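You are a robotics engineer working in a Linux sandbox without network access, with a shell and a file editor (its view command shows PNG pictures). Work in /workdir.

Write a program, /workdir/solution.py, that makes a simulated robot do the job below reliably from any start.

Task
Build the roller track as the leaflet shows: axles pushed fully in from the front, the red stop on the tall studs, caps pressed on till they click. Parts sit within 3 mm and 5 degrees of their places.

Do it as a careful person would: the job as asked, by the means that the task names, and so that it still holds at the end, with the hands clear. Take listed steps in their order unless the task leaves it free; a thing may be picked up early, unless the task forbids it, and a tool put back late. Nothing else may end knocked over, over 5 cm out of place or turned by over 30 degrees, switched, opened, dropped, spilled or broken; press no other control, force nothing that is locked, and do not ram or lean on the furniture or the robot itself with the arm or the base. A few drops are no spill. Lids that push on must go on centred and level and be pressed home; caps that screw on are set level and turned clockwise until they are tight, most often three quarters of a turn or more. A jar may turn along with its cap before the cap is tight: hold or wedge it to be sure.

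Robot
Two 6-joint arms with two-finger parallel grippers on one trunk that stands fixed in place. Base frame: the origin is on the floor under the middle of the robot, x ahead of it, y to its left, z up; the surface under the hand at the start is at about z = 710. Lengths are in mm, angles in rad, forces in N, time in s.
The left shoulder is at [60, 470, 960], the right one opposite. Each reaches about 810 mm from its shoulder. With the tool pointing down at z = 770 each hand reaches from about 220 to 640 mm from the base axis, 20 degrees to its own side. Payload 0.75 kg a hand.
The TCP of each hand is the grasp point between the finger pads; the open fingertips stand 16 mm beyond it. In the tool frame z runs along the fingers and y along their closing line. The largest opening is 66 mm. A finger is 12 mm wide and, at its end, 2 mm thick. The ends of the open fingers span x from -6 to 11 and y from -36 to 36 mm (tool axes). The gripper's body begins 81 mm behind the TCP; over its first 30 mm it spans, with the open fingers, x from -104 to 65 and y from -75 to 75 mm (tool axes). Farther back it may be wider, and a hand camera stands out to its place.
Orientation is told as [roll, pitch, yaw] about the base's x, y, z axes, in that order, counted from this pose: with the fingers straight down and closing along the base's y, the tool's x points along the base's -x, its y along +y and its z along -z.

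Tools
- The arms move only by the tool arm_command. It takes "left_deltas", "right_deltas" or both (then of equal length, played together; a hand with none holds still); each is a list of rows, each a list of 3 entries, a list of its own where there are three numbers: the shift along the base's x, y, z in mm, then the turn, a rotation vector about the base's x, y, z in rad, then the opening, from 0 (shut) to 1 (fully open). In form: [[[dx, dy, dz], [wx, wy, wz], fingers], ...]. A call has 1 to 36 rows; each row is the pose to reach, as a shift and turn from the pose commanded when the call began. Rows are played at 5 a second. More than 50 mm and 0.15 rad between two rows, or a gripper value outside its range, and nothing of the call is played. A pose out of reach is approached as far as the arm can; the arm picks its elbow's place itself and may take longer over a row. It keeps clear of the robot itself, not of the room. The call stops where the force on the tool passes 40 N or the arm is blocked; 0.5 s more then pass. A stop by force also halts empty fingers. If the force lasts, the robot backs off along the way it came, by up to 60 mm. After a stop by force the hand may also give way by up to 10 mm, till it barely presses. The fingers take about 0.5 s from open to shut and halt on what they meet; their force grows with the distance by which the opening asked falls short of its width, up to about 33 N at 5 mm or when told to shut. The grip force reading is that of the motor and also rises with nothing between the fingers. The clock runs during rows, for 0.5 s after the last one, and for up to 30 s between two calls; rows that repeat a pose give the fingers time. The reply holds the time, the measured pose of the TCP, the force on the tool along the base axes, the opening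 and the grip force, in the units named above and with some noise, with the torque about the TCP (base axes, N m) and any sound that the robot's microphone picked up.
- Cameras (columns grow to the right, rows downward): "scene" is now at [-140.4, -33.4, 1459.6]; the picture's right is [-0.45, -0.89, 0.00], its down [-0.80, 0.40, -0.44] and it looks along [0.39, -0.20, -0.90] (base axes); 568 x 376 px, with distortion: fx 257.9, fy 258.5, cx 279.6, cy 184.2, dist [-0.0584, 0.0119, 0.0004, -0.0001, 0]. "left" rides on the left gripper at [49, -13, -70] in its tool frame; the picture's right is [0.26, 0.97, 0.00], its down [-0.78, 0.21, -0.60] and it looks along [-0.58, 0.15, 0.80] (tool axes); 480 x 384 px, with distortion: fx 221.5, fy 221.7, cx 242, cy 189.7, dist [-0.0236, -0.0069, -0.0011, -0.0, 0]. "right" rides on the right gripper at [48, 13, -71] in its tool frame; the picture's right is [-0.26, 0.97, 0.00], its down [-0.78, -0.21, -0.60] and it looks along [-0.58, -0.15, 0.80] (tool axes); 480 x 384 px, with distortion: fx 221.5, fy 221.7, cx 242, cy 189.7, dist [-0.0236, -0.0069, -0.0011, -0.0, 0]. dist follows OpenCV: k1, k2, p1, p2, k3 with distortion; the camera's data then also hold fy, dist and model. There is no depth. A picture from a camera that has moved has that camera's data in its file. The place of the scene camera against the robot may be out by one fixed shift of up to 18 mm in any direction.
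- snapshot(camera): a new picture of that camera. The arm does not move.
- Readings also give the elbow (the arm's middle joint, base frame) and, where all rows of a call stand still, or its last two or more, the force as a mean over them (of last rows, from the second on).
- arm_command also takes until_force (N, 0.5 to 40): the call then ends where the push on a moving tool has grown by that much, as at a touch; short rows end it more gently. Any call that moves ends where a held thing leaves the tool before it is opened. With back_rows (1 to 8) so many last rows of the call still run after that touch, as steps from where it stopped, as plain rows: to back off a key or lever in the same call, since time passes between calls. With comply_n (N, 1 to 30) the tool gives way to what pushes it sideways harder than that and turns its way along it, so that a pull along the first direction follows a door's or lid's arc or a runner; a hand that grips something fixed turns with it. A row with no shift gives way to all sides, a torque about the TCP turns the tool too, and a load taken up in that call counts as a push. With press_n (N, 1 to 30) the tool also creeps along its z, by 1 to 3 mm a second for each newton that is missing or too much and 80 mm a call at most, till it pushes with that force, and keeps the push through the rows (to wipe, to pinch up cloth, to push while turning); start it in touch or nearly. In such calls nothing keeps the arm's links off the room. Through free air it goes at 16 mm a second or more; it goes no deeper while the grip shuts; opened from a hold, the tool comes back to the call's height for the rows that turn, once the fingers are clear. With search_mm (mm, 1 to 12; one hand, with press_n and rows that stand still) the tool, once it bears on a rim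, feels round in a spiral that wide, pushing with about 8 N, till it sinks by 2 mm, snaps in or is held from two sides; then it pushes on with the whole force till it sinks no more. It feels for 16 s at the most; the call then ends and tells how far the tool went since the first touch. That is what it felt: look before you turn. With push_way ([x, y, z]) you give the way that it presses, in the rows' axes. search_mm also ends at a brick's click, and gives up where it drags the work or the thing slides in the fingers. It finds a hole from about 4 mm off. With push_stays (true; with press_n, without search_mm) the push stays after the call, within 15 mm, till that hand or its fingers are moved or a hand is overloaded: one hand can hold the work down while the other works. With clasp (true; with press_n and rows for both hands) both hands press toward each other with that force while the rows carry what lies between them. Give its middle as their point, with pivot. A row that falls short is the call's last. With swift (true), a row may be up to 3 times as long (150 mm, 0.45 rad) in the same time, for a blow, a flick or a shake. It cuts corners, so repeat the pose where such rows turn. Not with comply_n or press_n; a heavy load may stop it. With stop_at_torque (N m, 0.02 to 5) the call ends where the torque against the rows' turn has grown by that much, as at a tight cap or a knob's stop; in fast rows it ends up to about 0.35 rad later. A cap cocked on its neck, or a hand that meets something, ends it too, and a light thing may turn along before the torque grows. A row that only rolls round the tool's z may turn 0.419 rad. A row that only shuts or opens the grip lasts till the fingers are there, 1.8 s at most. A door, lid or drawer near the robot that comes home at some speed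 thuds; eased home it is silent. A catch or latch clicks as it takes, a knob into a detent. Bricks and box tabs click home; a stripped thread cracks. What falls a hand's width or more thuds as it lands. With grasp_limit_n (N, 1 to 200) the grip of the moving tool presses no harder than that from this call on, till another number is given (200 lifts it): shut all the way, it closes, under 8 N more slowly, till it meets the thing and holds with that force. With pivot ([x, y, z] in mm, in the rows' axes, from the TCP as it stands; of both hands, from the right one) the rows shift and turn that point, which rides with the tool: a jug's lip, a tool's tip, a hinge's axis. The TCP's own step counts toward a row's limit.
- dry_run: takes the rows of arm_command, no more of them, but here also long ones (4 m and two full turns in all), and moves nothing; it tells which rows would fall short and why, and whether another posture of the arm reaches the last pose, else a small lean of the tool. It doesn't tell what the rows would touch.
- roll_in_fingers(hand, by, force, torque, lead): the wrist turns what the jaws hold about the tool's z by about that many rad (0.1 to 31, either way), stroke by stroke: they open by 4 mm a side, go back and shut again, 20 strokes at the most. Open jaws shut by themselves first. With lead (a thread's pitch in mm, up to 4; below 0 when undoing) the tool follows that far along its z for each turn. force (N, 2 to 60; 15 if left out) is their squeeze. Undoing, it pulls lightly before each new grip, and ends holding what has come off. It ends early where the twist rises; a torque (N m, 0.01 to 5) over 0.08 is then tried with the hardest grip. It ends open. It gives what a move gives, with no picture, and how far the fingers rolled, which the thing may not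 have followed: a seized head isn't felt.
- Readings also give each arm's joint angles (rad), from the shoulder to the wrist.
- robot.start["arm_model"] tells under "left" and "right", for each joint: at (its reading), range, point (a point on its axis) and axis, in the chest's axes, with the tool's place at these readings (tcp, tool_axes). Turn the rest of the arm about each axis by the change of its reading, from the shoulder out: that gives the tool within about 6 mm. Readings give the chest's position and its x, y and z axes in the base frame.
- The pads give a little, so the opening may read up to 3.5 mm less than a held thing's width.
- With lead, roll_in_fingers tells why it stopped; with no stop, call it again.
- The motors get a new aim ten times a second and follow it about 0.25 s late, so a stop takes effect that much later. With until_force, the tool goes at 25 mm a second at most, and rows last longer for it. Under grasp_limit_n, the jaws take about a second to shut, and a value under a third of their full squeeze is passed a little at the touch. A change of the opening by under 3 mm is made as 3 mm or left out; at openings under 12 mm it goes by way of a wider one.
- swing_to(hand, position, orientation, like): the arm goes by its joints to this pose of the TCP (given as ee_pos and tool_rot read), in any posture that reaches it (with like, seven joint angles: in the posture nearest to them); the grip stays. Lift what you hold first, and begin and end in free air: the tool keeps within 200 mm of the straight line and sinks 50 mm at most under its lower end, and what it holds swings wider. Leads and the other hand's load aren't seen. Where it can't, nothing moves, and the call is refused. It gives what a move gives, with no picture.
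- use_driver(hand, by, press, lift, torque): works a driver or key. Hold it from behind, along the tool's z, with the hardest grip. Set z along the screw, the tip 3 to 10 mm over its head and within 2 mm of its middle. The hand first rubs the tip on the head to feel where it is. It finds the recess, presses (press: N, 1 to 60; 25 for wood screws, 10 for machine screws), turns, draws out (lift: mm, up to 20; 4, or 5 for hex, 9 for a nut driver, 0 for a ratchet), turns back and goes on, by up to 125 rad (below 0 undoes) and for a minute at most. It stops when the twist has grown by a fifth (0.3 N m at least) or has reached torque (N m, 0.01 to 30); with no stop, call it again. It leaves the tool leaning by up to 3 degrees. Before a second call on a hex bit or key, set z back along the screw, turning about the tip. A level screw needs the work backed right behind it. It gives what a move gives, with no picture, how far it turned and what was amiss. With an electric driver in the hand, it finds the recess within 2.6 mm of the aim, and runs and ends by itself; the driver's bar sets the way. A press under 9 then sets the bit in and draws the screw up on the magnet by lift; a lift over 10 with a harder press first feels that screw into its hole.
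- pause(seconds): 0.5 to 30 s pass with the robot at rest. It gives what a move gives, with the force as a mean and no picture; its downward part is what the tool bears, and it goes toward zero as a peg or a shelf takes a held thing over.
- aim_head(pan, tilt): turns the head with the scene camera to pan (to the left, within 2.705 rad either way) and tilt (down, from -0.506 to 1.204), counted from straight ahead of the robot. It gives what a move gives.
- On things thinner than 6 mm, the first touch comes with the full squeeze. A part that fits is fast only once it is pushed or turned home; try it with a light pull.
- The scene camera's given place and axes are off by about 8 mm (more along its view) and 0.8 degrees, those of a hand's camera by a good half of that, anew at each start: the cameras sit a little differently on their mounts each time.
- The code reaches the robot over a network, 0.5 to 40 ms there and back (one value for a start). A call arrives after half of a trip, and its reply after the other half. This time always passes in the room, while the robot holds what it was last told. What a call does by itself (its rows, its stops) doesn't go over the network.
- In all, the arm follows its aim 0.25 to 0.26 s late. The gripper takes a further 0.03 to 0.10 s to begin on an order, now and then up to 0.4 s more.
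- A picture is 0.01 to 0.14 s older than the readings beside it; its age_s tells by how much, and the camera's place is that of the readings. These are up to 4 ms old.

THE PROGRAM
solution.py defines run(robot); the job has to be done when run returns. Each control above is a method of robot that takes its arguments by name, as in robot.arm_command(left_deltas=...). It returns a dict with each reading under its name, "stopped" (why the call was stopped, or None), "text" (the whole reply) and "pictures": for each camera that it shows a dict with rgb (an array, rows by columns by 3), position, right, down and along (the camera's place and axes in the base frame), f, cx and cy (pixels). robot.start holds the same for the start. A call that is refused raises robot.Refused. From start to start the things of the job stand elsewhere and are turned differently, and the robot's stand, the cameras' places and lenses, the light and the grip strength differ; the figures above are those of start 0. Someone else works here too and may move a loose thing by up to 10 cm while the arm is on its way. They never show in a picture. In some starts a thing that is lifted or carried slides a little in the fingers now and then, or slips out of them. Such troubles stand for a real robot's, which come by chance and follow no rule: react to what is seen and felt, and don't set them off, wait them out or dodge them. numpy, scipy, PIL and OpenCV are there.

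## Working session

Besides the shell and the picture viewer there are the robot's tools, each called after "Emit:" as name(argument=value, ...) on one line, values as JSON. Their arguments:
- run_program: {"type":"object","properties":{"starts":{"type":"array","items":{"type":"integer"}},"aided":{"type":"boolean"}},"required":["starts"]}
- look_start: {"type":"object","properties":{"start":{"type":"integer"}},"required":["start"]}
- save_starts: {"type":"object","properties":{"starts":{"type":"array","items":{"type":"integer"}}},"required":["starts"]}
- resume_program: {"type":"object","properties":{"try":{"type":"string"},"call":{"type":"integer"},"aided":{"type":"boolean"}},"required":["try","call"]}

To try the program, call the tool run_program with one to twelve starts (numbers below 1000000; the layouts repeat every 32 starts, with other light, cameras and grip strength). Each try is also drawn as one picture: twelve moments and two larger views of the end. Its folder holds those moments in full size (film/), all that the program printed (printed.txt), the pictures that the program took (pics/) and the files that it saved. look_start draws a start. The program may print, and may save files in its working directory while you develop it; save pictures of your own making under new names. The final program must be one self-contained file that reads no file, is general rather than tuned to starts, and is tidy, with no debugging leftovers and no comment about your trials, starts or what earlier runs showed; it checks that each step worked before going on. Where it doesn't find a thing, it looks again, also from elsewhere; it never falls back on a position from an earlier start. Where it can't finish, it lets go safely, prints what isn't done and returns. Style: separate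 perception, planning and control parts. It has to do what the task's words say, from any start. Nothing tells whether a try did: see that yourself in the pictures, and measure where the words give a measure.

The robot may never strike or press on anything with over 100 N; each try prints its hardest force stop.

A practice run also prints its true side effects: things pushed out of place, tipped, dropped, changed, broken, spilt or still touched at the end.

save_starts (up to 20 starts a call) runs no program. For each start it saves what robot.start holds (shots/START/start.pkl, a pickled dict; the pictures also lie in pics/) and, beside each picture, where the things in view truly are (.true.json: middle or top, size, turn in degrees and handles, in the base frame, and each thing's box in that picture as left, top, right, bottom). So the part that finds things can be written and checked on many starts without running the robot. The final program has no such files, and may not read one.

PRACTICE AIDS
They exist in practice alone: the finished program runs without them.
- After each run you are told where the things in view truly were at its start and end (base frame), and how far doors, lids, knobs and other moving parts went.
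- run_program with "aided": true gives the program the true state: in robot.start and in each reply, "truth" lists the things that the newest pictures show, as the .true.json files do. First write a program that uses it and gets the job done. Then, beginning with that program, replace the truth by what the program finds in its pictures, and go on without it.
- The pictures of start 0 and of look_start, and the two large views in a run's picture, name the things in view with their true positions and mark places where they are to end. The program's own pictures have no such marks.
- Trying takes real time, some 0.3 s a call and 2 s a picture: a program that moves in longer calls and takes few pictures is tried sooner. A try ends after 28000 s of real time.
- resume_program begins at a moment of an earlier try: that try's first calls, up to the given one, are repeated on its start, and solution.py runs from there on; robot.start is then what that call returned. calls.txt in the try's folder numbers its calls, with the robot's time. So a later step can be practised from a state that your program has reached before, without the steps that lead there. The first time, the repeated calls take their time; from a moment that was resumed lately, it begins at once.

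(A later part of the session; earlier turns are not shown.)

View /workdir/tmp/m1.png

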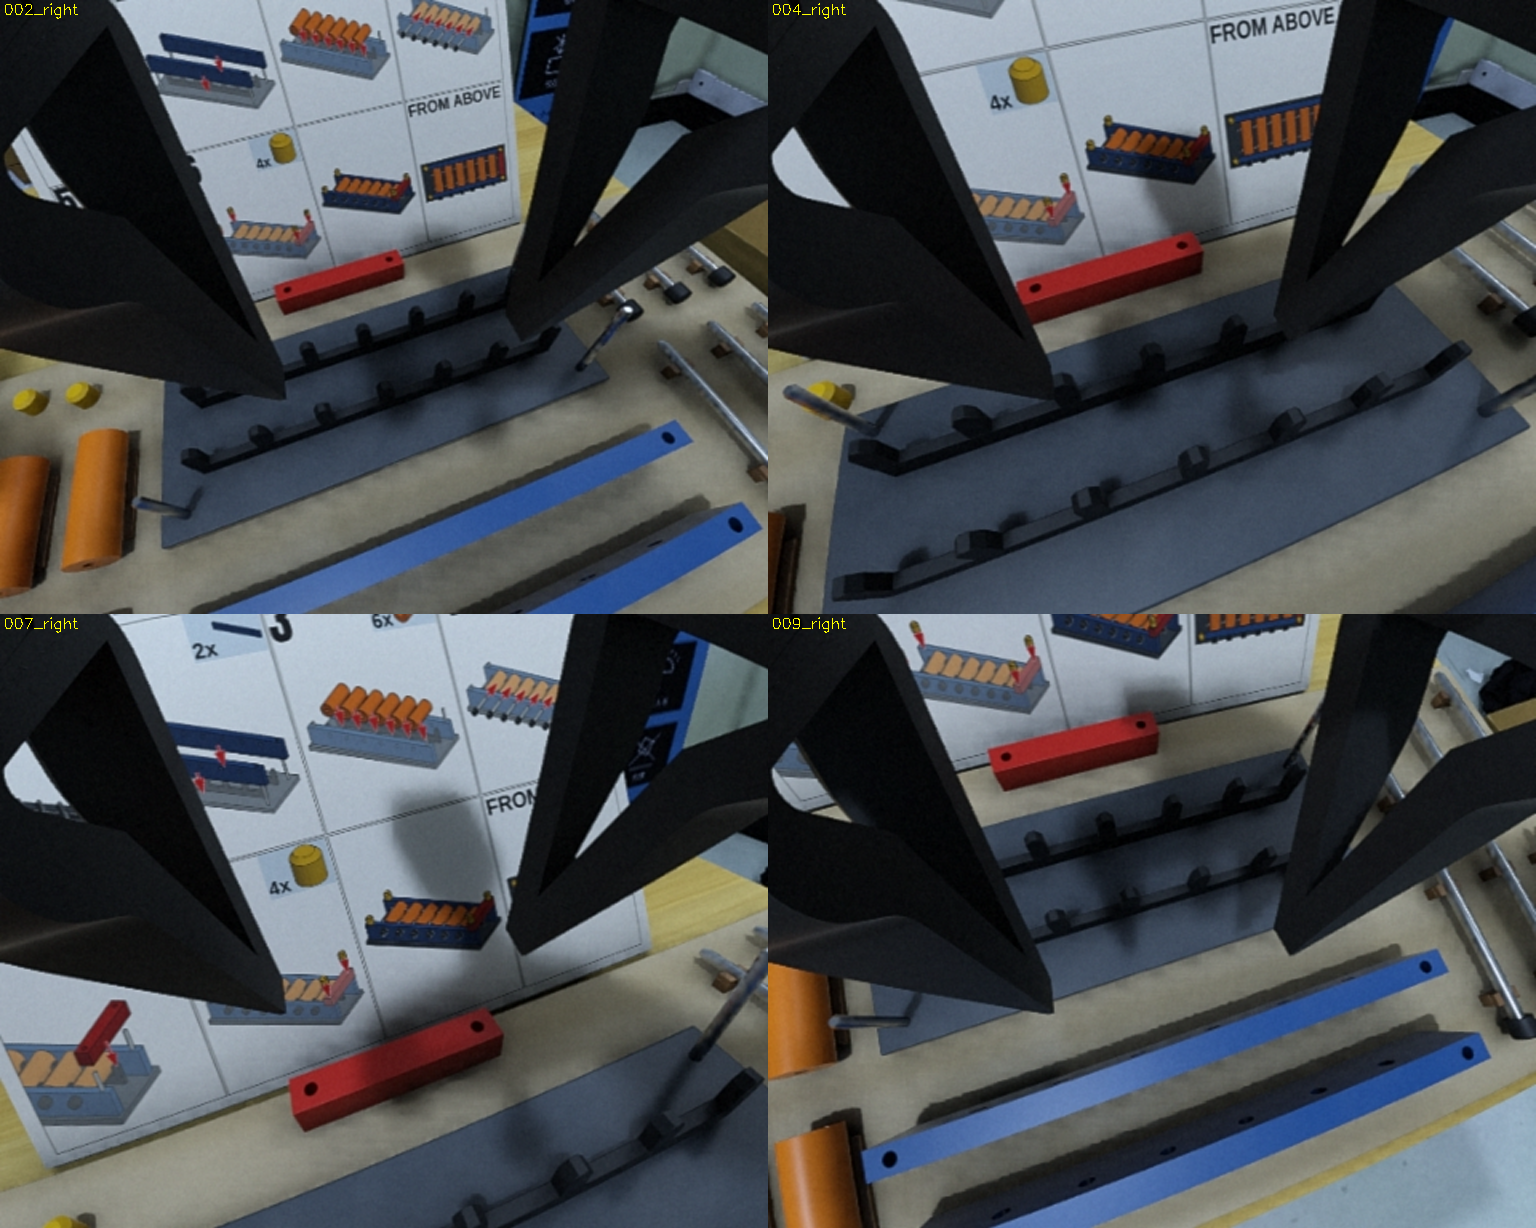

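View /workdir/tmp/m2.png

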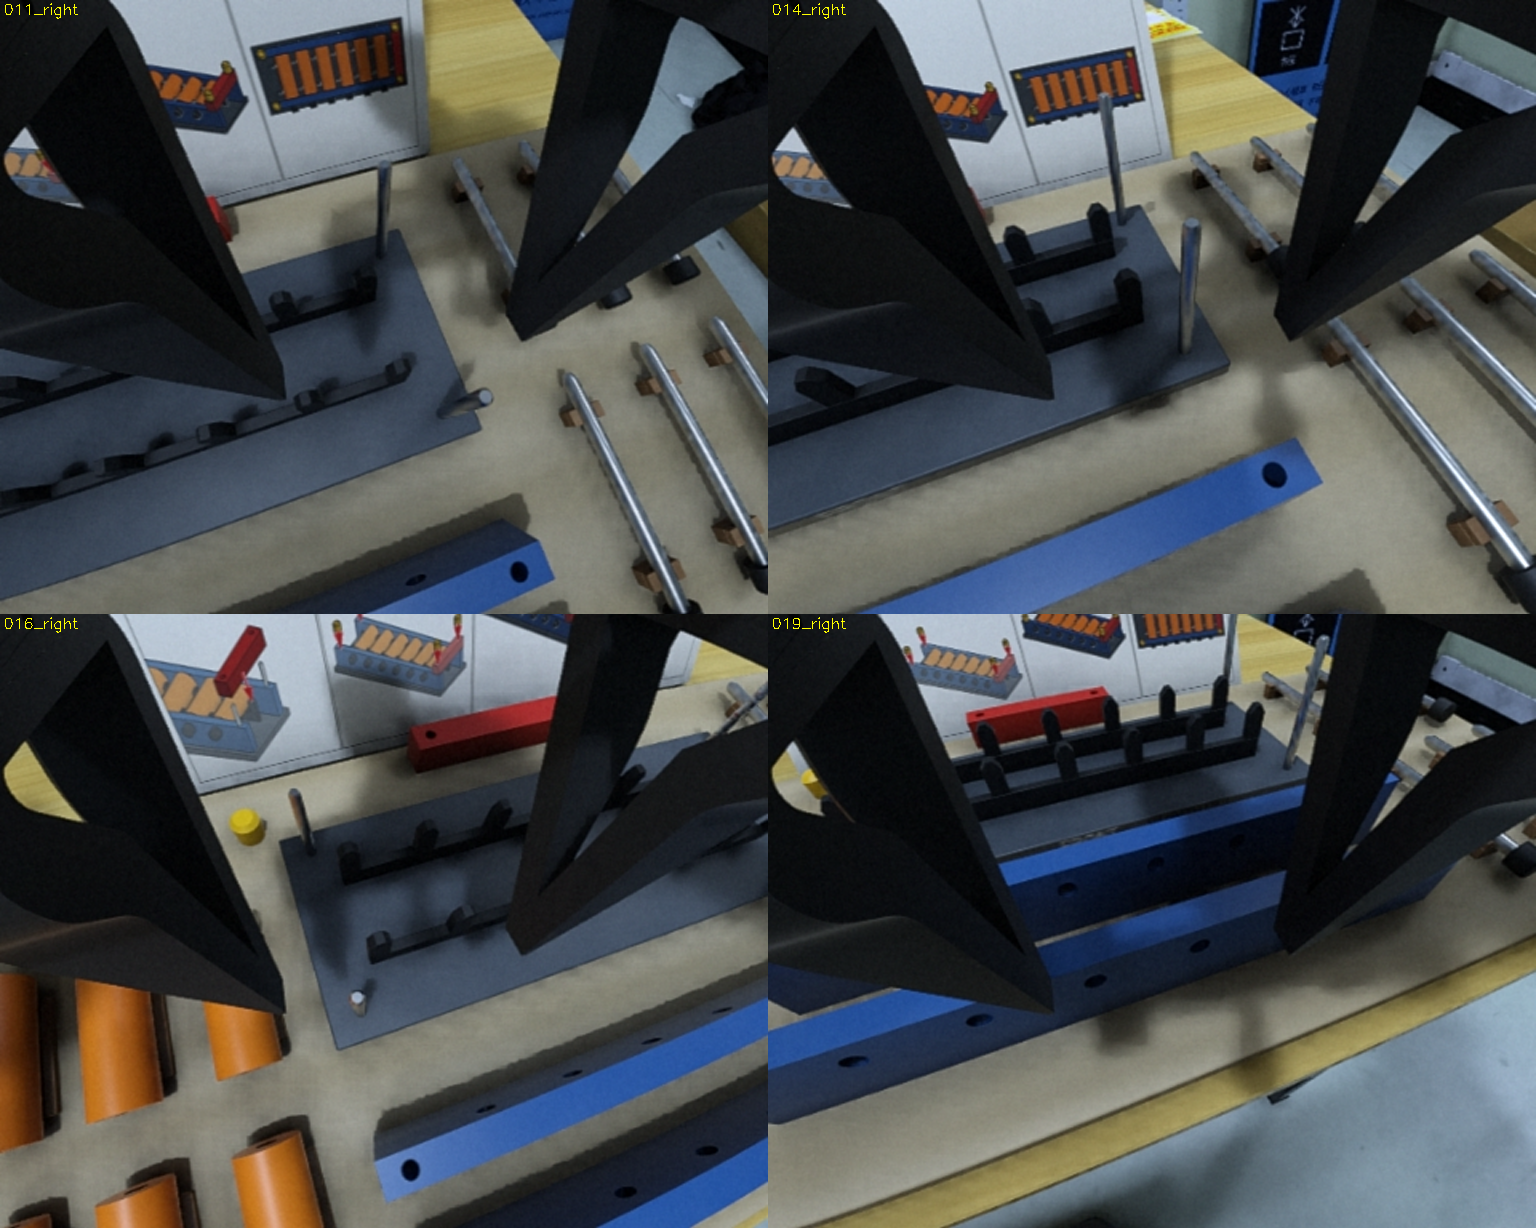

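View /workdir/tmp/m3.png

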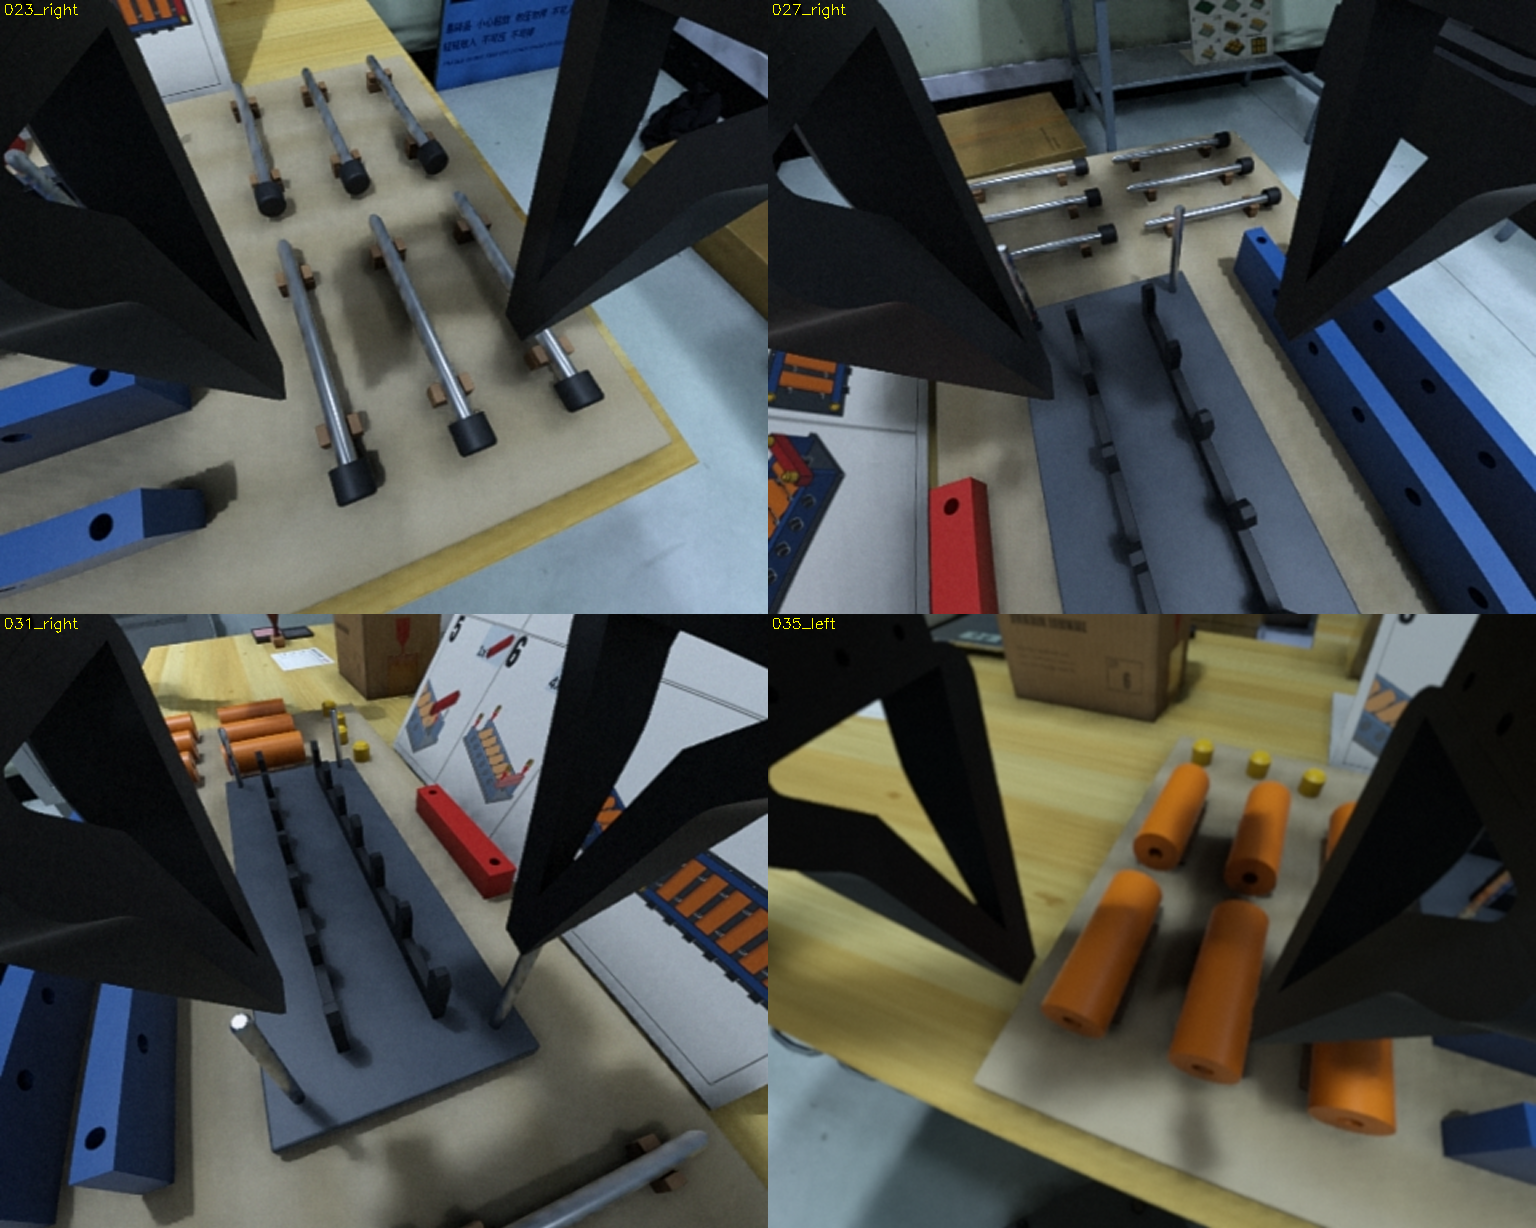

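```bash
cd /workdir; mkdir -p dev; cat > tmp/click.py <<'E'
import pickle,numpy as np,cv2
from scipy.optimize import least_squares
from scipy.spatial.transform import Rotation as Rot
L=pickle.load(open('runs/004_start0/log.pkl','rb'))
P=[list(r['pictures'].values())[0] for r in L]
def px(u,v,ox,oy): return (479-((u-ox+.5)/1.6-.5), 383-((v-oy+.5)/1.6-.5))
# montage clicks
obs={0:(0,0,dict(bFL=(163,544),bFR=(608,375),r2RB=(676,420),r2RF=(692,441),r2hR=(668,437),r1hR=(735,524),r1RB=(744,502),sBL=(274,287),sBR=(399,250),shL=(287,290),shR=(389,259),tFL=(135,501),fFL=(190,514),fFR=(581,368),tFR=(628,312))),
3:(768,614,dict(bFL=(883,1054),r2RB=(1437,949),r2RF=(1447,969),r2hR=(1426,967),r1hR=(1468,1053),r1RB=(1478,1032),r2hL=(889,1159),r2LB=(862,1151),r2LF=(867,1184),sBL=(989,748),sBR=(1153,712),shL=(1006,757),shR=(1141,724),tFL=(833,1021),fFL=(908,1021))),
4:(0,0,dict(bFR=(481,428),bBR=(398,229),r2hR=(519,571),r2RB=(540,540),r2RF=(554,578),tFR=(486,397),fFR=(444,412),tBR=(384,164),fBR=(382,256))),
5:(768,0,dict(bFR=(1229,364),bBR=(1141,204),r2hR=(1274,474),r2RB=(1296,437),r2RF=(1322,482),tFR=(1192,223),fFR=(1186,350),tBR=(1105,95),fBR=(1119,223))),
6:(0,614,dict(bFL=(338,1048),bBL=(279,840),r2hL=(410,1169),r2LB=(374,1161),r2LF=(385,1203),sBL=(408,729),shL=(431,735),tFL=(357,997),tBL=(295,792),fBL=(310,851))),
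10:(768,0,dict(bFR=(1183,271),r2hR=(1261,240),tFR=(1180,208),fFR=(1173,291),shR=(951,506),sBR=(931,489))),
11:(0,614,dict(bFR=(274,1146),bBR=(538,1045),tFR=(239,1021),fFR=(299,1100),fBR=(497,1023),r2hR=(95,1138),shR=(494,861),shL=(433,793),bFL=(226,781),bBL=(351,760),tBL=(335,710),tFL=(224,730)))}
known=dict(r2RB=(363,-410,764),r2RF=(349,-410,764),r2LB=(363,-100,764),r2LF=(349,-100,764),r1RB=(315,-410,764),sBL=(581,-196,744),sBR=(581,-314,744))
names=sorted({k for o in obs.values() for k in o[2]}-set(known))
ids=list(obs)
def proj(p,x,X):
    R=np.array([p['right'],p['down'],p['along']]).T; R=Rot.from_rotvec(x[:3]).as_matrix()@R
    c=(X-p['position']-x[3:])@R; a,b=c[0]/c[2],c[1]/c[2];r2=a*a+b*b;k1,k2,p1,p2,_=p['dist'];d=1+k1*r2+k2*r2*r2
    return np.array([p['f']*(a*d+2*p1*a*b+p2*(r2+2*a*a))+p['cx'],p['fy']*(b*d+p1*(r2+2*b*b)+2*p2*a*b)+p['cy']])
def res(x):
    pts=dict(zip(names,x[6*len(ids):].reshape(-1,3)));pts.update({k:np.array(v,float) for k,v in known.items()});r=[]
    for i,k in enumerate(ids):
        ox,oy,o=obs[k];xc=x[6*i:6*i+6]
        for n,(u,v) in o.items(): r+=list(proj(P[k],xc,pts[n])-px(u,v,ox,oy))
        r+=list(xc[:3]/0.1)+list(xc[3:]/20)
    for n in names:
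        r+=list((pts[n]-[460,-255,750])/500)
        if n[1:2]=='h' or n[2:3]=='h': r.append(pts[n][2]-(764 if n[0]=='r' else 744))
    return np.array(r)
x0=np.r_[np.zeros(6*len(ids)),np.tile([460,-255,740.],len(names))]
s=least_squares(res,x0,loss='soft_l1');print(np.sqrt(np.mean(s.fun**2)))
for i,k in enumerate(ids): print(k,np.degrees(s.x[6*i:6*i+3]).round(2),s.x[6*i+3:6*i+6].round(1))
for n,p in zip(names,s.x[6*len(ids):].reshape(-1,3)): print(n,p.round(1))
E
python3 tmp/click.py
```

```text
12.79168299861114
0 [ 4.32 -0.75 -3.87] [-5.3  4.7  1.6]
3 [ 2.24 -0.65 -4.41] [-2.2 11.2  1.1]
4 [  9.5  -17.83  -2.21] [-17.1 -17.6 -78.7]
5 [ 2.66  1.79 -4.08] [3.5 9.2 3.2]
6 [ 1.57  0.38 -3.89] [-0.7 12.3  2.7]
10 [ 0.25 -3.17 -3.56] [-5.1  8.7  2.2]
11 [ 2.23 -1.31 -5.55] [-18.1   4.    2.1]
bBL [531.5 -95.7 730. ]
bBR [ 532.4 -409.8  722.9]
bFL [406.5 -96.9 734.4]
bFR [ 406.  -410.3  739.2]
fBL [ 494.8 -110.6  768.2]
fBR [ 518.4 -393.3  724.7]
fFL [ 420.2 -111.   729.6]
fFR [ 417.9 -395.9  739. ]
r1hR [ 308.2 -398.   764.3]
r2hL [ 356.2 -111.7  764.2]
r2hR [ 354.8 -395.   773.6]
shL [ 570.4 -206.6  744.5]
shR [ 569.5 -301.6  746. ]
tBL [ 516.7 -111.4  784.4]
tBR [1329.  -545.1  249.1]
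tFL [ 420.1 -110.8  785. ]
tFR [ 414.4 -392.4  812.6]
```

```bash
cd /workdir; python3 - <<'E'
import re
s=open('tmp/click.py').read()
s=s.replace("x0=np.r_[np.zeros(6*len(ids)),np.tile([460,-255,740.],len(names))]","""ini=dict(bBL=(531,-97,730),bBR=(531,-413,730),bFL=(406,-97,730),bFR=(406,-413,730),fBL=(517,-111,730),fBR=(517,-399,730),fFL=(420,-111,730),fFR=(420,-399,730),r1hR=(308,-399,764),r2hL=(356,-111,764),r2hR=(356,-399,764),shL=(571,-206,744),shR=(571,-304,744),tBL=(517,-111,785),tBR=(517,-399,807),tFL=(420,-111,785),tFR=(420,-399,807))
x0=np.r_[np.zeros(6*len(ids)),np.array([ini[n] for n in names],float).ravel()]""").replace("loss='soft_l1'","loss='cauchy',x_scale='jac'")
open('tmp/click.py','w').write(s)
E
python3 tmp/click.py
```

```text
0.4525227273001947
0 [ 3.78 -0.6  -4.03] [-4.1  7.9  1.6]
3 [ 2.31 -0.65 -4.37] [-2.1 10.9  1. ]
4 [ 2.52 -2.24 -4.18] [-5.2  8.4 -0.2]
5 [ 2.23 -2.64 -4.45] [-4.4  8.4 -2.5]
6 [ 1.53  0.4  -3.79] [-0.6 12.4  2.7]
10 [ 1.27 -1.48 -3.79] [4.  3.2 0.3]
11 [ 3.5  -1.62 -4.53] [-14.4  -2.4  -3.7]
bBL [530.3 -95.6 731.8]
bBR [ 528.5 -413.7  736.5]
bFL [406.3 -97.1 734.7]
bFR [ 407.  -413.6  735.4]
fBL [ 494.8 -110.4  768.3]
fBR [ 516.3 -397.8  735.5]
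fFL [ 419.7 -112.7  732.8]
fFR [ 419.9 -399.3  733.9]
r1hR [ 308.3 -398.1  764.2]
r2hL [ 356.2 -111.8  764.2]
r2hR [ 355.9 -398.4  764. ]
shL [ 570.8 -206.4  744.3]
shR [ 570.8 -302.3  745.1]
tBL [ 515.8 -111.2  785.5]
tBR [ 515.9 -397.1  809.3]
tFL [ 420.1 -110.9  785.4]
tFR [ 418.7 -397.8  808. ]
```

```bash
cd /workdir; cat > tmp/crop.py <<'E'
import sys,cv2,numpy as np
# crop.py out zoom cols  file:x0,y0,x1,y1 (coords in the 180-rotated picture for hand cams)
out,k,cols=sys.argv[1],float(sys.argv[2]),int(sys.argv[3]);ims=[]
for a in sys.argv[4:]:
    f,b=a.split(':');im=cv2.imread(f)
    if 'scene' not in f: im=im[::-1,::-1]
    x0,y0,x1,y1=map(int,b.split(','));im=im[y0:y1,x0:x1]
    im=(255*(im/255.)**0.7).astype('u1')
    ims.append(cv2.resize(im,None,fx=k,fy=k,interpolation=cv2.INTER_CUBIC))
H=max(i.shape[0] for i in ims);W=max(i.shape[1] for i in ims)
ims=[np.pad(i,((0,H-i.shape[0]),(0,W-i.shape[1]),(0,0))) for i in ims]
while len(ims)%cols: ims.append(np.zeros_like(ims[0]))
cv2.imwrite(out,np.vstack([np.hstack(ims[i:i+cols]) for i in range(0,len(ims),cols)]))
E
P=runs/004_start0/pics; python3 tmp/crop.py tmp/c.png 5 3 $P/014_right.png:190,110,290,210 $P/011_right.png:260,200,360,300 $P/019_right.png:220,10,320,110 $P/014_right.png:380,280,480,380 $P/016_right.png:130,80,230,180 $P/021_right.png:180,200,280,300
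```

```text
(no output)
```

View /workdir/tmp/c.png

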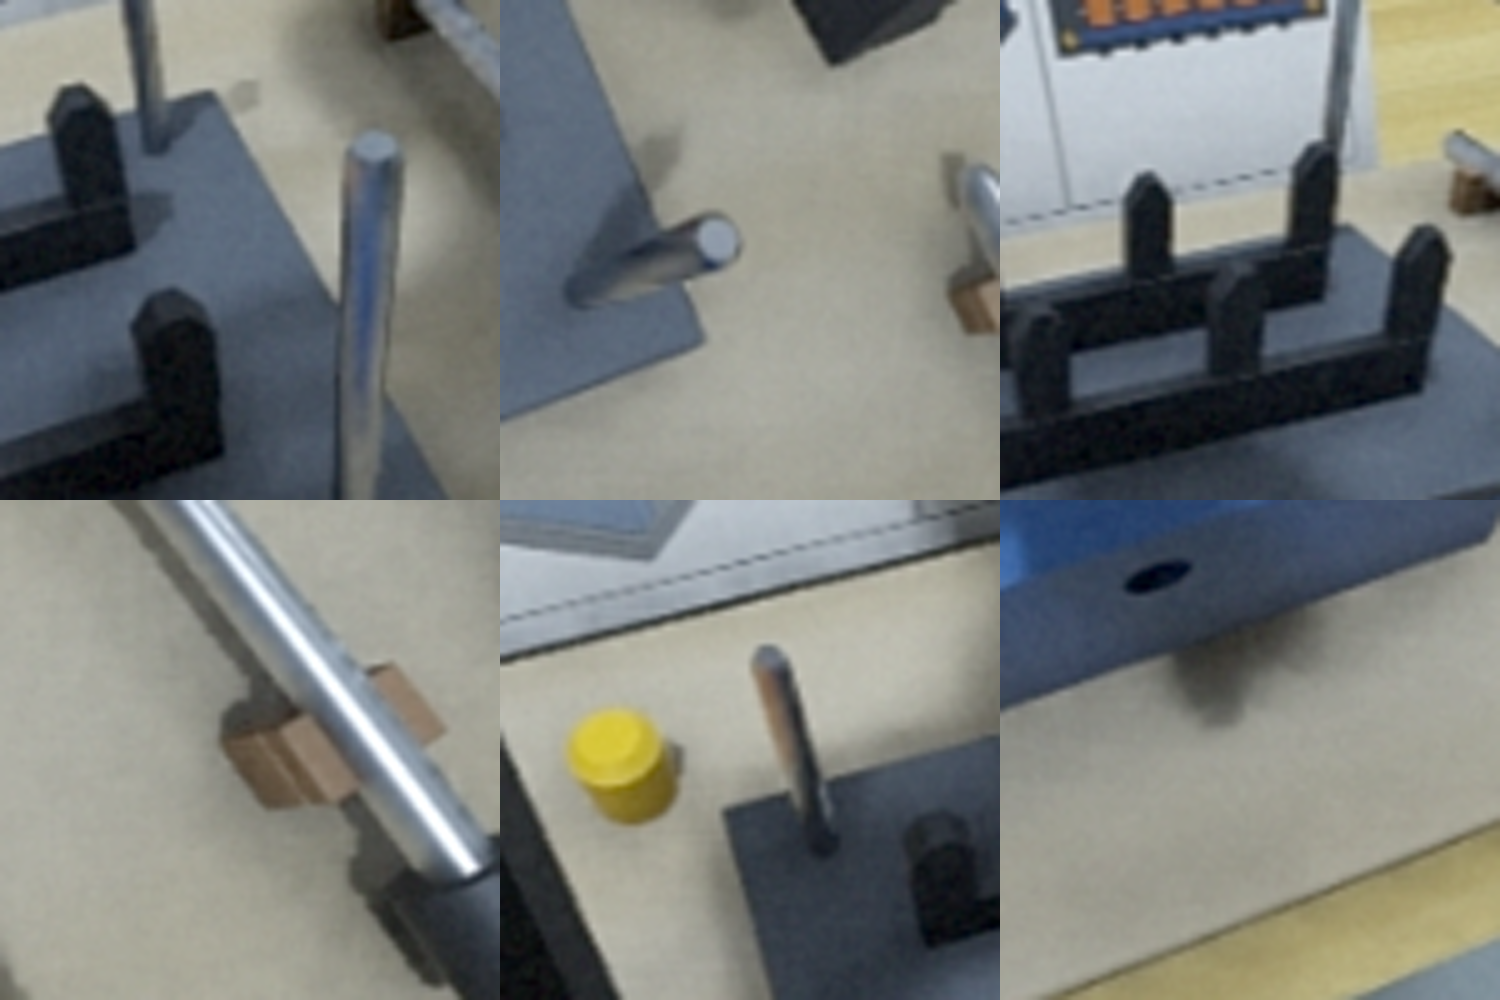

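```bash
cd /workdir; cat > dev/kin0.py <<'E'
import numpy as np
from scipy.spatial.transform import Rotation as Rot
R0=np.diag([-1.,1,-1])
def rpy(r,p,y): return Rot.from_euler('xyz',[r,p,y]).as_matrix()@R0
def expm(w):
    t=np.sqrt(w@w)
    if t<1e-12: return np.eye(3)
    x,y,z=w/t;K=np.array([[0,-z,y],[z,0,-x],[-y,x,0]])
    return np.eye(3)+np.sin(t)*K+(1-np.cos(t))*K@K
def logm(R): return Rot.from_matrix(R).as_rotvec()
class Chain:
    def __init__(s,st,h):
        m=st['arm_model'][h];k=[0,1,3,4,5,6];s.k=k
        c=np.array([0,0,960.])
        s.at=np.array(m['at'])[k];s.pt=np.array(m['point'])[k]+c;s.ax=np.array(m['axis'])[k];s.ax/=np.linalg.norm(s.ax,axis=1)[:,None]
        s.rng=np.array(m['range'])[k];s.p=np.array(m['tcp'])+c;s.R=Rot.from_matrix(np.array(m['tool_axes']).T).as_matrix()
    def fk(s,q,jac=False):
        R=np.eye(3);t=np.zeros(3);A=[];P=[]
        for i in range(6):
            A.append(R@s.ax[i]);P.append(R@s.pt[i]+t)
            E=expm(s.ax[i]*(q[i]-s.at[i]));t=t+R@(s.pt[i]-E@s.pt[i]);R=R@E
        p=R@s.p+t;Rt=R@s.R
        if not jac: return p,Rt
        A=np.array(A);P=np.array(P)
        return p,Rt,np.vstack([np.cross(A,p-P).T,A.T]),P
    def ik(s,p,R,q):
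        q=np.array(q,float)
        for _ in range(60):
            p1,R1,J,_=s.fk(q,True);e=np.r_[p-p1,200*logm(R@R1.T)]
            if np.abs(e).max()<0.01: break
            J=J*np.array([1,1,1,200,200,200])[:,None]
            d=np.linalg.solve(J.T@J+25*np.eye(6),J.T@e);d*=min(1,0.3/np.abs(d).max())
            q=np.clip(q+d,s.rng[:,0],s.rng[:,1])
        return q,np.abs(e).max()
E
cat > solution.py <<'E'
import numpy as np, time, os, pickle, sys
sys.path.insert(0,'/workdir/dev')
from kin0 import *
LOG=[]
def run(robot):
    st=robot.start
    ch={h:Chain(st,h) for h in('left','right')}
    th=st['truth'];print(type(th), th if isinstance(th,dict) else len(th))
    th=th['things'] if isinstance(th,dict) else th
    ax=np.array([t['centre'] for t in th if t['name']=='headed axle'])
    off=np.array([ax[:,0].min()-354,ax[:,1].max()+470,0]);print('off',off)
    cmd={h:[np.array(st[h+'_ee_pos'],float),rpy(*st[h+'_tool_rot']),1] for h in('left','right')}
    last={}
    def go(h,p,R,g=1,hold=3,o=off):
        p=np.array(p,float)+o;dp=p-cmd[h][0];w=logm(R@cmd[h][1].T)
        n=int(max(np.linalg.norm(dp)/40,np.linalg.norm(w)/0.14))+1
        rows=[[list(dp*k/n),list(w*k/n),g] for k in range(1,n+1)]
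        rows+=[rows[-1]]*hold
        r=robot.arm_command(**{h+'_deltas':rows})
        cmd[h]=[p,R,g];last.update(r)
        LOG.append(dict(kind='move',h=h,p=p,R=R,g=g,r=r))
        if r['stopped']: print('stopped',r['stopped'])
        return r
    def snap(c):
        r=robot.snapshot(camera=c);LOG.append(dict(kind='pic',h=c,pic=r['pictures'][c],r={k:v for k,v in last.items() if k!='pictures'}))
    def reach(h,p,R):
        q=np.array(st[h+'_joint angles'])[ch[h].k]
        q,e=ch[h].ik(np.array(p)+off,R,q);return e<1 and q[2]>0.35
    rng=np.random.default_rng(int(abs(st['left_ee_pos'][0])*10))
    go('left',[300,350,950],rpy(0,0,0),o=0)
    for g in (1,0.7,0.4,0.2,0.0):
        go('right',[330,-500,830],rpy(0,0.3,0),g,hold=4);snap('right')
    for h in('right','left'):
        n=0
        while n<(30 if h=='right' else 20):
            tgt=np.array([468,-255,735])+rng.uniform(-1,1,3)*[60,170,0]
            yaw=rng.choice([0,0,np.pi/2,-np.pi/2])+rng.uniform(-.3,.3)
            R=Rot.from_euler('z',yaw).as_matrix()@rpy(rng.uniform(-.5,.5),rng.uniform(-.6,.5),0)
            look=R@np.array([-0.35,0,0.93]);z=rng.uniform(850,900)
            p=tgt-look*(z-735)/-look[2]
            if p[0]>540 or p[0]<260 or not reach(h,p,R): continue
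            if h=='right' and p[1]+off[1]>120: continue
            if h=='left' and p[1]+off[1]<-200: continue
            go(h,p,R,rng.choice([1,1,0.3]));snap(h);n+=1
        if h=='right': go('right',[300,-500,950],rpy(0,0,0),o=0);snap('scene')
    for g in (1,0.7,0.4,0.2,0.0):
        go('left',[330,150,850],rpy(0,0.3,0),g,hold=4,o=0);snap('left')
    pickle.dump(dict(log=LOG,start=st,off=off),open('log.pkl','wb'))
E
```

```text
(no output)
```

Emit:
run_program(starts=[1,5,10,12], aided=true)

```text
start 1: the program ran to its end; ended at 148 s after 123 calls; force stops 0; side effects: none; picture: runs/005_start1/film.png
truly, at the start (base frame, mm): blue side rail middle [259.0, -105.0, 743.0], turned -90.0 degrees; blue side rail middle [307.0, -105.0, 743.0], turned -90.0 degrees; orange roller middle [289.0, 211.0, 737.0], turned -90.0 degrees; headed axle middle [304.0, -319.0, 734.0], turned -90.0 degrees; orange roller middle [289.0, 153.0, 737.0], turned -90.0 degrees; headed axle middle [304.0, -369.0, 734.0], turned -90.0 degrees; orange roller middle [289.0, 95.0, 737.0], turned -90.0 degrees; headed axle middle [304.0, -419.0, 734.0], turned -90.0 degrees; orange roller middle [401.0, 211.0, 737.0], turned -90.0 degrees; headed axle middle [456.0, -319.0, 734.0], turned -90.0 degrees; orange roller middle [401.0, 153.0, 737.0], turned -90.0 degrees; headed axle middle [456.0, -369.0, 734.0], turned -90.0 degrees; orange roller middle [401.0, 95.0, 737.0], turned -90.0 degrees; headed axle middle [456.0, -419.0, 734.0], turned -90.0 degrees; red end stop middle [522.0, -105.0, 733.0], turned -90.0 degrees; yellow stud cap middle [499.0, 215.0, 730.0], turned -90.0 degrees
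truly, at the end (base frame, mm): blue side rail middle [259.0, -105.0, 743.0], turned -90.0 degrees; blue side rail middle [307.0, -105.0, 743.0], turned -90.0 degrees; orange roller middle [289.0, 211.0, 737.0], turned -90.0 degrees; headed axle middle [304.0, -319.0, 734.0], turned -90.0 degrees; orange roller middle [289.0, 153.0, 737.0], turned -90.0 degrees; headed axle middle [304.0, -369.0, 734.0], turned -90.0 degrees; orange roller middle [289.0, 95.0, 737.0], turned -90.0 degrees; headed axle middle [304.0, -419.0, 734.0], turned -90.0 degrees; orange roller middle [401.0, 211.0, 737.0], turned -90.0 degrees; headed axle middle [456.0, -319.0, 734.0], turned -90.0 degrees; orange roller middle [401.0, 153.0, 737.0], turned -90.0 degrees; headed axle middle [456.0, -369.0, 734.0], turned -90.0 degrees; orange roller middle [401.0, 95.0, 737.0], turned -90.0 degrees; headed axle middle [456.0, -419.0, 734.0], turned -90.0 degrees; red end stop middle [522.0, -105.0, 733.0], turned -90.0 degrees; roller track board middle [376.0, -105.0, 722.0], turned -90.0 degrees
<class 'list'> 16
off [-50. 151.   0.]

start 5: the program ran to its end; ended at 172 s after 123 calls; force stops 0; side effects: none; picture: runs/005_start5/film.png
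truly, at the start (base frame, mm): blue side rail middle [308.0, -105.0, 743.0], turned -90.0 degrees; blue side rail middle [356.0, -105.0, 743.0], turned -90.0 degrees; orange roller middle [339.0, 211.0, 737.0], turned -90.0 degrees; headed axle middle [354.0, -320.0, 734.0], turned -90.0 degrees; orange roller middle [339.0, 153.0, 737.0], turned -90.0 degrees; headed axle middle [354.0, -370.0, 734.0], turned -90.0 degrees; orange roller middle [339.0, 95.0, 737.0], turned -90.0 degrees; headed axle middle [354.0, -420.0, 734.0], turned -90.0 degrees; orange roller middle [451.0, 211.0, 737.0], turned -90.0 degrees; headed axle middle [506.0, -320.0, 734.0], turned -90.0 degrees; orange roller middle [451.0, 153.0, 737.0], turned -90.0 degrees; headed axle middle [506.0, -370.0, 734.0], turned -90.0 degrees; orange roller middle [451.0, 95.0, 737.0], turned -90.0 degrees; headed axle middle [506.0, -420.0, 734.0], turned -90.0 degrees; red end stop middle [562.0, -120.0, 733.0], turned 92.0 degrees; yellow stud cap middle [540.0, 203.0, 730.0], turned -17.0 degrees
truly, at the end (base frame, mm): blue side rail middle [308.0, -105.0, 743.0], turned -90.0 degrees; blue side rail middle [356.0, -105.0, 743.0], turned -90.0 degrees; orange roller middle [339.0, 211.0, 737.0], turned -90.0 degrees; headed axle middle [354.0, -320.0, 734.0], turned -90.0 degrees; orange roller middle [339.0, 153.0, 737.0], turned -90.0 degrees; headed axle middle [354.0, -370.0, 734.0], turned -90.0 degrees; orange roller middle [339.0, 95.0, 737.0], turned -90.0 degrees; headed axle middle [354.0, -420.0, 734.0], turned -90.0 degrees; orange roller middle [451.0, 211.0, 737.0], turned -90.0 degrees; headed axle middle [506.0, -320.0, 734.0], turned -90.0 degrees; orange roller middle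 [451.0, 153.0, 737.0], turned -90.0 degrees; headed axle middle [506.0, -370.0, 734.0], turned -90.0 degrees; orange roller middle [451.0, 95.0, 737.0], turned -90.0 degrees; headed axle middle [506.0, -420.0, 734.0], turned -90.0 degrees; red end stop middle [562.0, -120.0, 733.0], turned 92.0 degrees; yellow stud cap middle [549.0, 71.0, 730.0], turned -90.0 degrees
<class 'list'> 16
off [  0. 150.   0.]

start 10: the program ran to its end; ended at 161 s after 123 calls; force stops 0; side effects: none; picture: runs/005_start10/film.png
truly, at the start (base frame, mm): blue side rail middle [308.0, -55.0, 743.0], turned -90.0 degrees; blue side rail middle [356.0, -55.0, 743.0], turned -90.0 degrees; orange roller middle [339.0, 261.0, 737.0], turned -90.0 degrees; headed axle middle [354.0, -270.0, 734.0], turned -90.0 degrees; orange roller middle [339.0, 203.0, 737.0], turned -90.0 degrees; headed axle middle [354.0, -320.0, 734.0], turned -90.0 degrees; orange roller middle [339.0, 145.0, 737.0], turned -90.0 degrees; headed axle middle [354.0, -370.0, 734.0], turned -90.0 degrees; orange roller middle [451.0, 261.0, 737.0], turned -90.0 degrees; headed axle middle [506.0, -270.0, 734.0], turned -90.0 degrees; orange roller middle [451.0, 203.0, 737.0], turned -90.0 degrees; headed axle middle [506.0, -320.0, 734.0], turned -90.0 degrees; orange roller middle [451.0, 145.0, 737.0], turned -90.0 degrees; headed axle middle [506.0, -370.0, 734.0], turned -90.0 degrees; red end stop middle [571.0, -55.0, 733.0], turned -90.0 degrees; yellow stud cap middle [549.0, 265.0, 730.0], turned -90.0 degrees
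truly, at the end (base frame, mm): blue side rail middle [308.0, -55.0, 743.0], turned -90.0 degrees; blue side rail middle [356.0, -55.0, 743.0], turned -90.0 degrees; orange roller middle [339.0, 261.0, 737.0], turned -90.0 degrees; headed axle middle [354.0, -270.0, 734.0], turned -90.0 degrees; orange roller middle [339.0, 203.0, 737.0], turned -90.0 degrees; headed axle middle [354.0, -320.0, 734.0], turned -90.0 degrees; orange roller middle [339.0, 145.0, 737.0], turned -90.0 degrees; headed axle middle [354.0, -370.0, 734.0], turned -90.0 degrees; orange roller middle [451.0, 261.0, 737.0], turned -90.0 degrees; headed axle middle [506.0, -270.0, 734.0], turned -90.0 degrees; orange roller middle [451.0, 203.0, 737.0], turned -90.0 degrees; headed axle middle [506.0, -320.0, 734.0], turned -90.0 degrees; orange roller middle [451.0, 145.0, 737.0], turned -90.0 degrees; headed axle middle [506.0, -370.0, 734.0], turned -90.0 degrees; red end stop middle [571.0, -55.0, 733.0], turned -90.0 degrees; yellow stud cap middle [549.0, 265.0, 730.0], turned -90.0 degrees
<class 'list'> 16
off [  0. 200.   0.]

start 12: the program ran to its end; ended at 185 s after 123 calls; force stops 0; side effects: none; picture: runs/005_start12/film.png
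truly, at the start (base frame, mm): blue side rail middle [308.0, -155.0, 743.0], turned -90.0 degrees; blue side rail middle [356.0, -155.0, 743.0], turned -90.0 degrees; orange roller middle [339.0, 161.0, 737.0], turned -90.0 degrees; headed axle middle [354.0, -370.0, 734.0], turned -90.0 degrees; orange roller middle [339.0, 103.0, 737.0], turned -90.0 degrees; headed axle middle [354.0, -420.0, 734.0], turned -90.0 degrees; orange roller middle [339.0, 45.0, 737.0], turned -90.0 degrees; headed axle middle [354.0, -470.0, 734.0], turned -90.0 degrees; orange roller middle [451.0, 161.0, 737.0], turned -90.0 degrees; headed axle middle [506.0, -370.0, 734.0], turned -90.0 degrees; orange roller middle [451.0, 103.0, 737.0], turned -90.0 degrees; headed axle middle [506.0, -420.0, 734.0], turned -90.0 degrees; orange roller middle [451.0, 45.0, 737.0], turned -90.0 degrees; headed axle middle [506.0, -470.0, 734.0], turned -90.0 degrees; red end stop middle [571.0, -155.0, 733.0], turned -90.0 degrees; yellow stud cap middle [549.0, 165.0, 730.0], turned -90.0 degrees
truly, at the end (base frame, mm): blue side rail middle [308.0, -155.0, 743.0], turned -90.0 degrees; blue side rail middle [356.0, -155.0, 743.0], turned -90.0 degrees; orange roller middle [339.0, 161.0, 737.0], turned -90.0 degrees; headed axle middle [354.0, -370.0, 734.0], turned -90.0 degrees; orange roller middle [339.0, 103.0, 737.0], turned -90.0 degrees; headed axle middle [354.0, -420.0, 734.0], turned -90.0 degrees; orange roller middle [339.0, 45.0, 737.0], turned -90.0 degrees; headed axle middle [354.0, -470.0, 734.0], turned -90.0 degrees; orange roller middle [451.0, 161.0, 737.0], turned -90.0 degrees; headed axle middle [506.0, -370.0, 734.0], turned -90.0 degrees; orange roller middle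 [451.0, 103.0, 737.0], turned -90.0 degrees; headed axle middle [506.0, -420.0, 734.0], turned -90.0 degrees; orange roller middle [451.0, 45.0, 737.0], turned -90.0 degrees; headed axle middle [506.0, -470.0, 734.0], turned -90.0 degrees; red end stop middle [571.0, -155.0, 733.0], turned -90.0 degrees; yellow stud cap middle [549.0, 117.0, 730.0], turned -90.0 degrees
<class 'list'> 16
off [  0. 100.   0.]
```

```bash
ls /workdir/runs
```

```text
002_start1
004_start0
005_start1
005_start10
005_start12
005_start5
```

```bash
cd /workdir; cat > tmp/an1.py <<'E'
import sys,pickle,numpy as np
sys.path.insert(0,'dev');from kin0 import *
import cv2
np.set_printoptions(precision=3,suppress=True,linewidth=200)
for s in (1,5,10,12):
  D=pickle.load(open(f'runs/005_start{s}/log.pkl','rb'));st=D['start']
  for h in('right','left'):
    ch=Chain(st,h);E=[];F=[];prev=np.array(st[h+'_joint angles'])[ch.k];S=[];Q=[]
    for l in D['log']:
        if l['kind']!='move' or l['h']!=h: continue
        r=l['r'];q=np.array(r[h+'_joint angles'])[ch.k];p,R=ch.fk(q)
        F.append(np.r_[p-r[h+'_ee_pos'],np.degrees(logm(R@rpy(*r[h+'_tool_rot']).T))])
        qc,e=ch.ik(l['p'],l['R'],q)
        if e<1: E.append(qc-q);S.append(np.sign(qc-prev));Q.append(q)
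        prev=q
    F=np.array(F);E=np.array(E)*1000;S=np.array(S)
    print(s,h,'fk err mean',F.mean(0),'sd',F.std(0))
    print('   cmd-read mrad mean',E.mean(0),'sd',E.std(0),'corr with dir',(E*S).mean(0))
    if s==1 and h=='right': print(np.c_[E,S].round(0))
E
python3 tmp/an1.py
```

```text
1 right fk err mean [-0.082  0.061 -0.036  0.005  0.016  0.006] sd [0.247 0.311 0.288 0.049 0.059 0.059]
   cmd-read mrad mean [ 584.197  280.012 -434.902 -215.628 -146.588 -855.869] sd [497.573 528.225 748.232 616.436 772.065 969.976] corr with dir [494.217 362.888 459.269 197.408 377.327 903.1  ]
[[    6.    42.    -7.   -12.   -17.     8.    -1.    -1.     1.     1.    -1.    -1.]
 [    6.    41.    -7.   -12.   -17.     8.     1.     1.    -1.    -1.    -1.     1.]
 [    8.    41.    -9.   -12.   -17.     8.     1.     1.    -1.    -1.    -1.     1.]
 [    8.    41.    -9.   -12.   -15.     8.     1.     1.    -1.    -1.    -1.     1.]
 [    8.    39.    -9.   -12.   -17.     8.     1.     1.    -1.    -1.    -1.     1.]
 [   10.    22.   -26.    -7.     3.     6.     1.     1.    -1.     1.     1.     1.]
 [    2.     2.    11.     6.   -44.   -17.    -1.    -1.     1.     1.    -1.    -1.]
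 [   12.    15.    -5.   -37.   -33.    37.     1.    -1.     1.    -1.    -1.     1.]
 [   -0.    28.   -37.     7.    18.     5.     1.     1.    -1.    -1.     1.     1.]
 [  -10.   -28.    12.    40.   -20.   -34.    -1.    -1.     1.     1.    -1.     1.]
 [  136.   443.  -759.   -40.   559. -2231.     1.     1.    -1.    -1.     1.    -1.]
 [  342.   161.  -293.  -375.    28. -2012.     1.     1.    -1.    -1.     1.    -1.]
 [  263.   565.  -845.   -69.   775. -2076.     1.     1.    -1.    -1.     1.    -1.]
 [  505.    87.  -141.  -437.   -15. -1598.    -1.     1.    -1.     1.     1.    -1.]
 [ 1274.  -384.   129.   -80. -1088. -1054.     1.    -1.     1.     1.    -1.    -1.]
 [  213.   807. -1264.   -84.  1045. -1073.     1.     1.    -1.    -1.     1.     1.]
 [  809.   349.  -545. -1262.  -230.   223.     1.    -1.    -1.     1.     1.    -1.]
 [ 1404.   847. -1248. -2117.   634.    71.     1.     1.    -1.    -1.     1.     1.]
 [ 1504.   102.  -140.  1882. -2108.  1709.     1.    -1.     1.     1.    -1.     1.]
 [  964.   893. -1437.  -244. -1741.  -823.     1.     1.    -1.     1.    -1.    -1.]
 [ 1019.  -396.   318.  -284. -1163.  -997.     1.     1.    -1.    -1.     1.    -1.]
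 [  694.  -383.   522.   276. -1220. -2385.     1.    -1.     1.    -1.    -1.    -1.]
 [  959.    72.  -134.  -489.  -500. -1712.     1.    -1.     1.    -1.    -1.    -1.]
 [  828.   609. -1075.  -365.   558. -1825.     1.     1.    -1.     1.     1.    -1.]
 [  898.    44.     4.  -331.  -413. -1864.     1.     1.    -1.    -1.    -1.    -1.]
 [  952.   563. -1009.  -381.   258. -1726.     1.     1.    -1.     1.    -1.    -1.]
 [  763.  1374. -1728.  -649.  1209. -1526.     1.     1.    -1.    -1.     1.    -1.]
 [ 1365.   965. -1194. -1136.   323.  -735.     1.     1.    -1.    -1.     1.    -1.]
 [ 1092.   731. -1086.  -564.   337. -1522.     1.     1.    -1.    -1.     1.    -1.]
 [  689.  1239. -1993.   567. -1390. -2245.     1.     1.    -1.     1.    -1.    -1.]
 [ 1035.  1143. -1521.  -692.   615.  -831.     1.     1.    -1.    -1.     1.    -1.]
 [  937. -1111.  1605.    24. -1005. -1198.    -1.    -1.    -1.    -1.     1.    -1.]]
1 left fk err mean [ 0.097 -0.001  0.042  0.011 -0.02  -0.001] sd [0.362 0.272 0.331 0.053 0.048 0.064]
   cmd-read mrad mean [-118.154    6.97    92.983    0.711 -162.742 1815.888] sd [ 86.718 116.366 229.187 160.583 227.647 843.547] corr with dir [  93.429   62.351  125.843   79.911  195.389 1635.824]
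5 right fk err mean [-0.065  0.    -0.09  -0.005  0.001  0.006] sd [0.299 0.276 0.265 0.05  0.045 0.058]
   cmd-read mrad mean [ 2.921 11.881 -7.783 -6.333 -9.392  7.546] sd [ 7.878 19.301 20.116 21.017 21.872 20.345] corr with dir [-0.435  9.526  3.895 -1.133  6.749 -6.941]
5 left fk err mean [ 0.018 -0.018  0.063 -0.01  -0.006  0.003] sd [0.292 0.277 0.325 0.053 0.054 0.066]
   cmd-read mrad mean [  0.881  -4.08  -19.961  -4.903   3.98    2.464] sd [ 5.566 18.861 25.472 13.786 21.523 13.164] corr with dir [ 2.437 16.163 12.426  0.685  6.356 -3.423]
10 right fk err mean [ 0.001 -0.148  0.08  -0.02   0.003 -0.002] sd [0.322 0.238 0.389 0.05  0.061 0.064]
   cmd-read mrad mean [ -51.002  -94.218  168.078 -195.291 -128.139 1196.42 ] sd [132.003 198.024 375.223 281.471 364.457 819.859] corr with dir [ 39.586  68.742  79.99  139.62   72.936 793.746]
10 left fk err mean [ 0.078 -0.05   0.119 -0.007 -0.005  0.008] sd [0.306 0.189 0.402 0.055 0.052 0.054]
   cmd-read mrad mean [ -31.896  -89.981  161.165   88.551  -31.748 -474.194] sd [ 68.617 145.9   304.544 154.597 238.57  767.341] corr with dir [ 35.537  95.22  172.508  66.126  89.061 427.807]
12 right fk err mean [-0.11   0.04  -0.02   0.     0.025 -0.017] sd [0.239 0.295 0.296 0.044 0.043 0.068]
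   cmd-read mrad mean [  3.514   4.957 -12.448  -9.287  -6.03    7.59 ] sd [ 5.394 21.615 22.046 21.944 19.396 19.601] corr with dir [-0.595 15.353  7.916  2.2    4.894 -6.412]
12 left fk err mean [ 0.034 -0.083  0.179 -0.032 -0.02   0.002] sd [0.212 0.225 0.406 0.059 0.076 0.062]
   cmd-read mrad mean [ 169.697 -104.273  140.491  -36.737 -147.694 -839.41 ] sd [ 228.972  149.165  234.549  188.445  200.81  1104.086] corr with dir [170.044 107.417 147.824  66.639  87.718 831.635]
```

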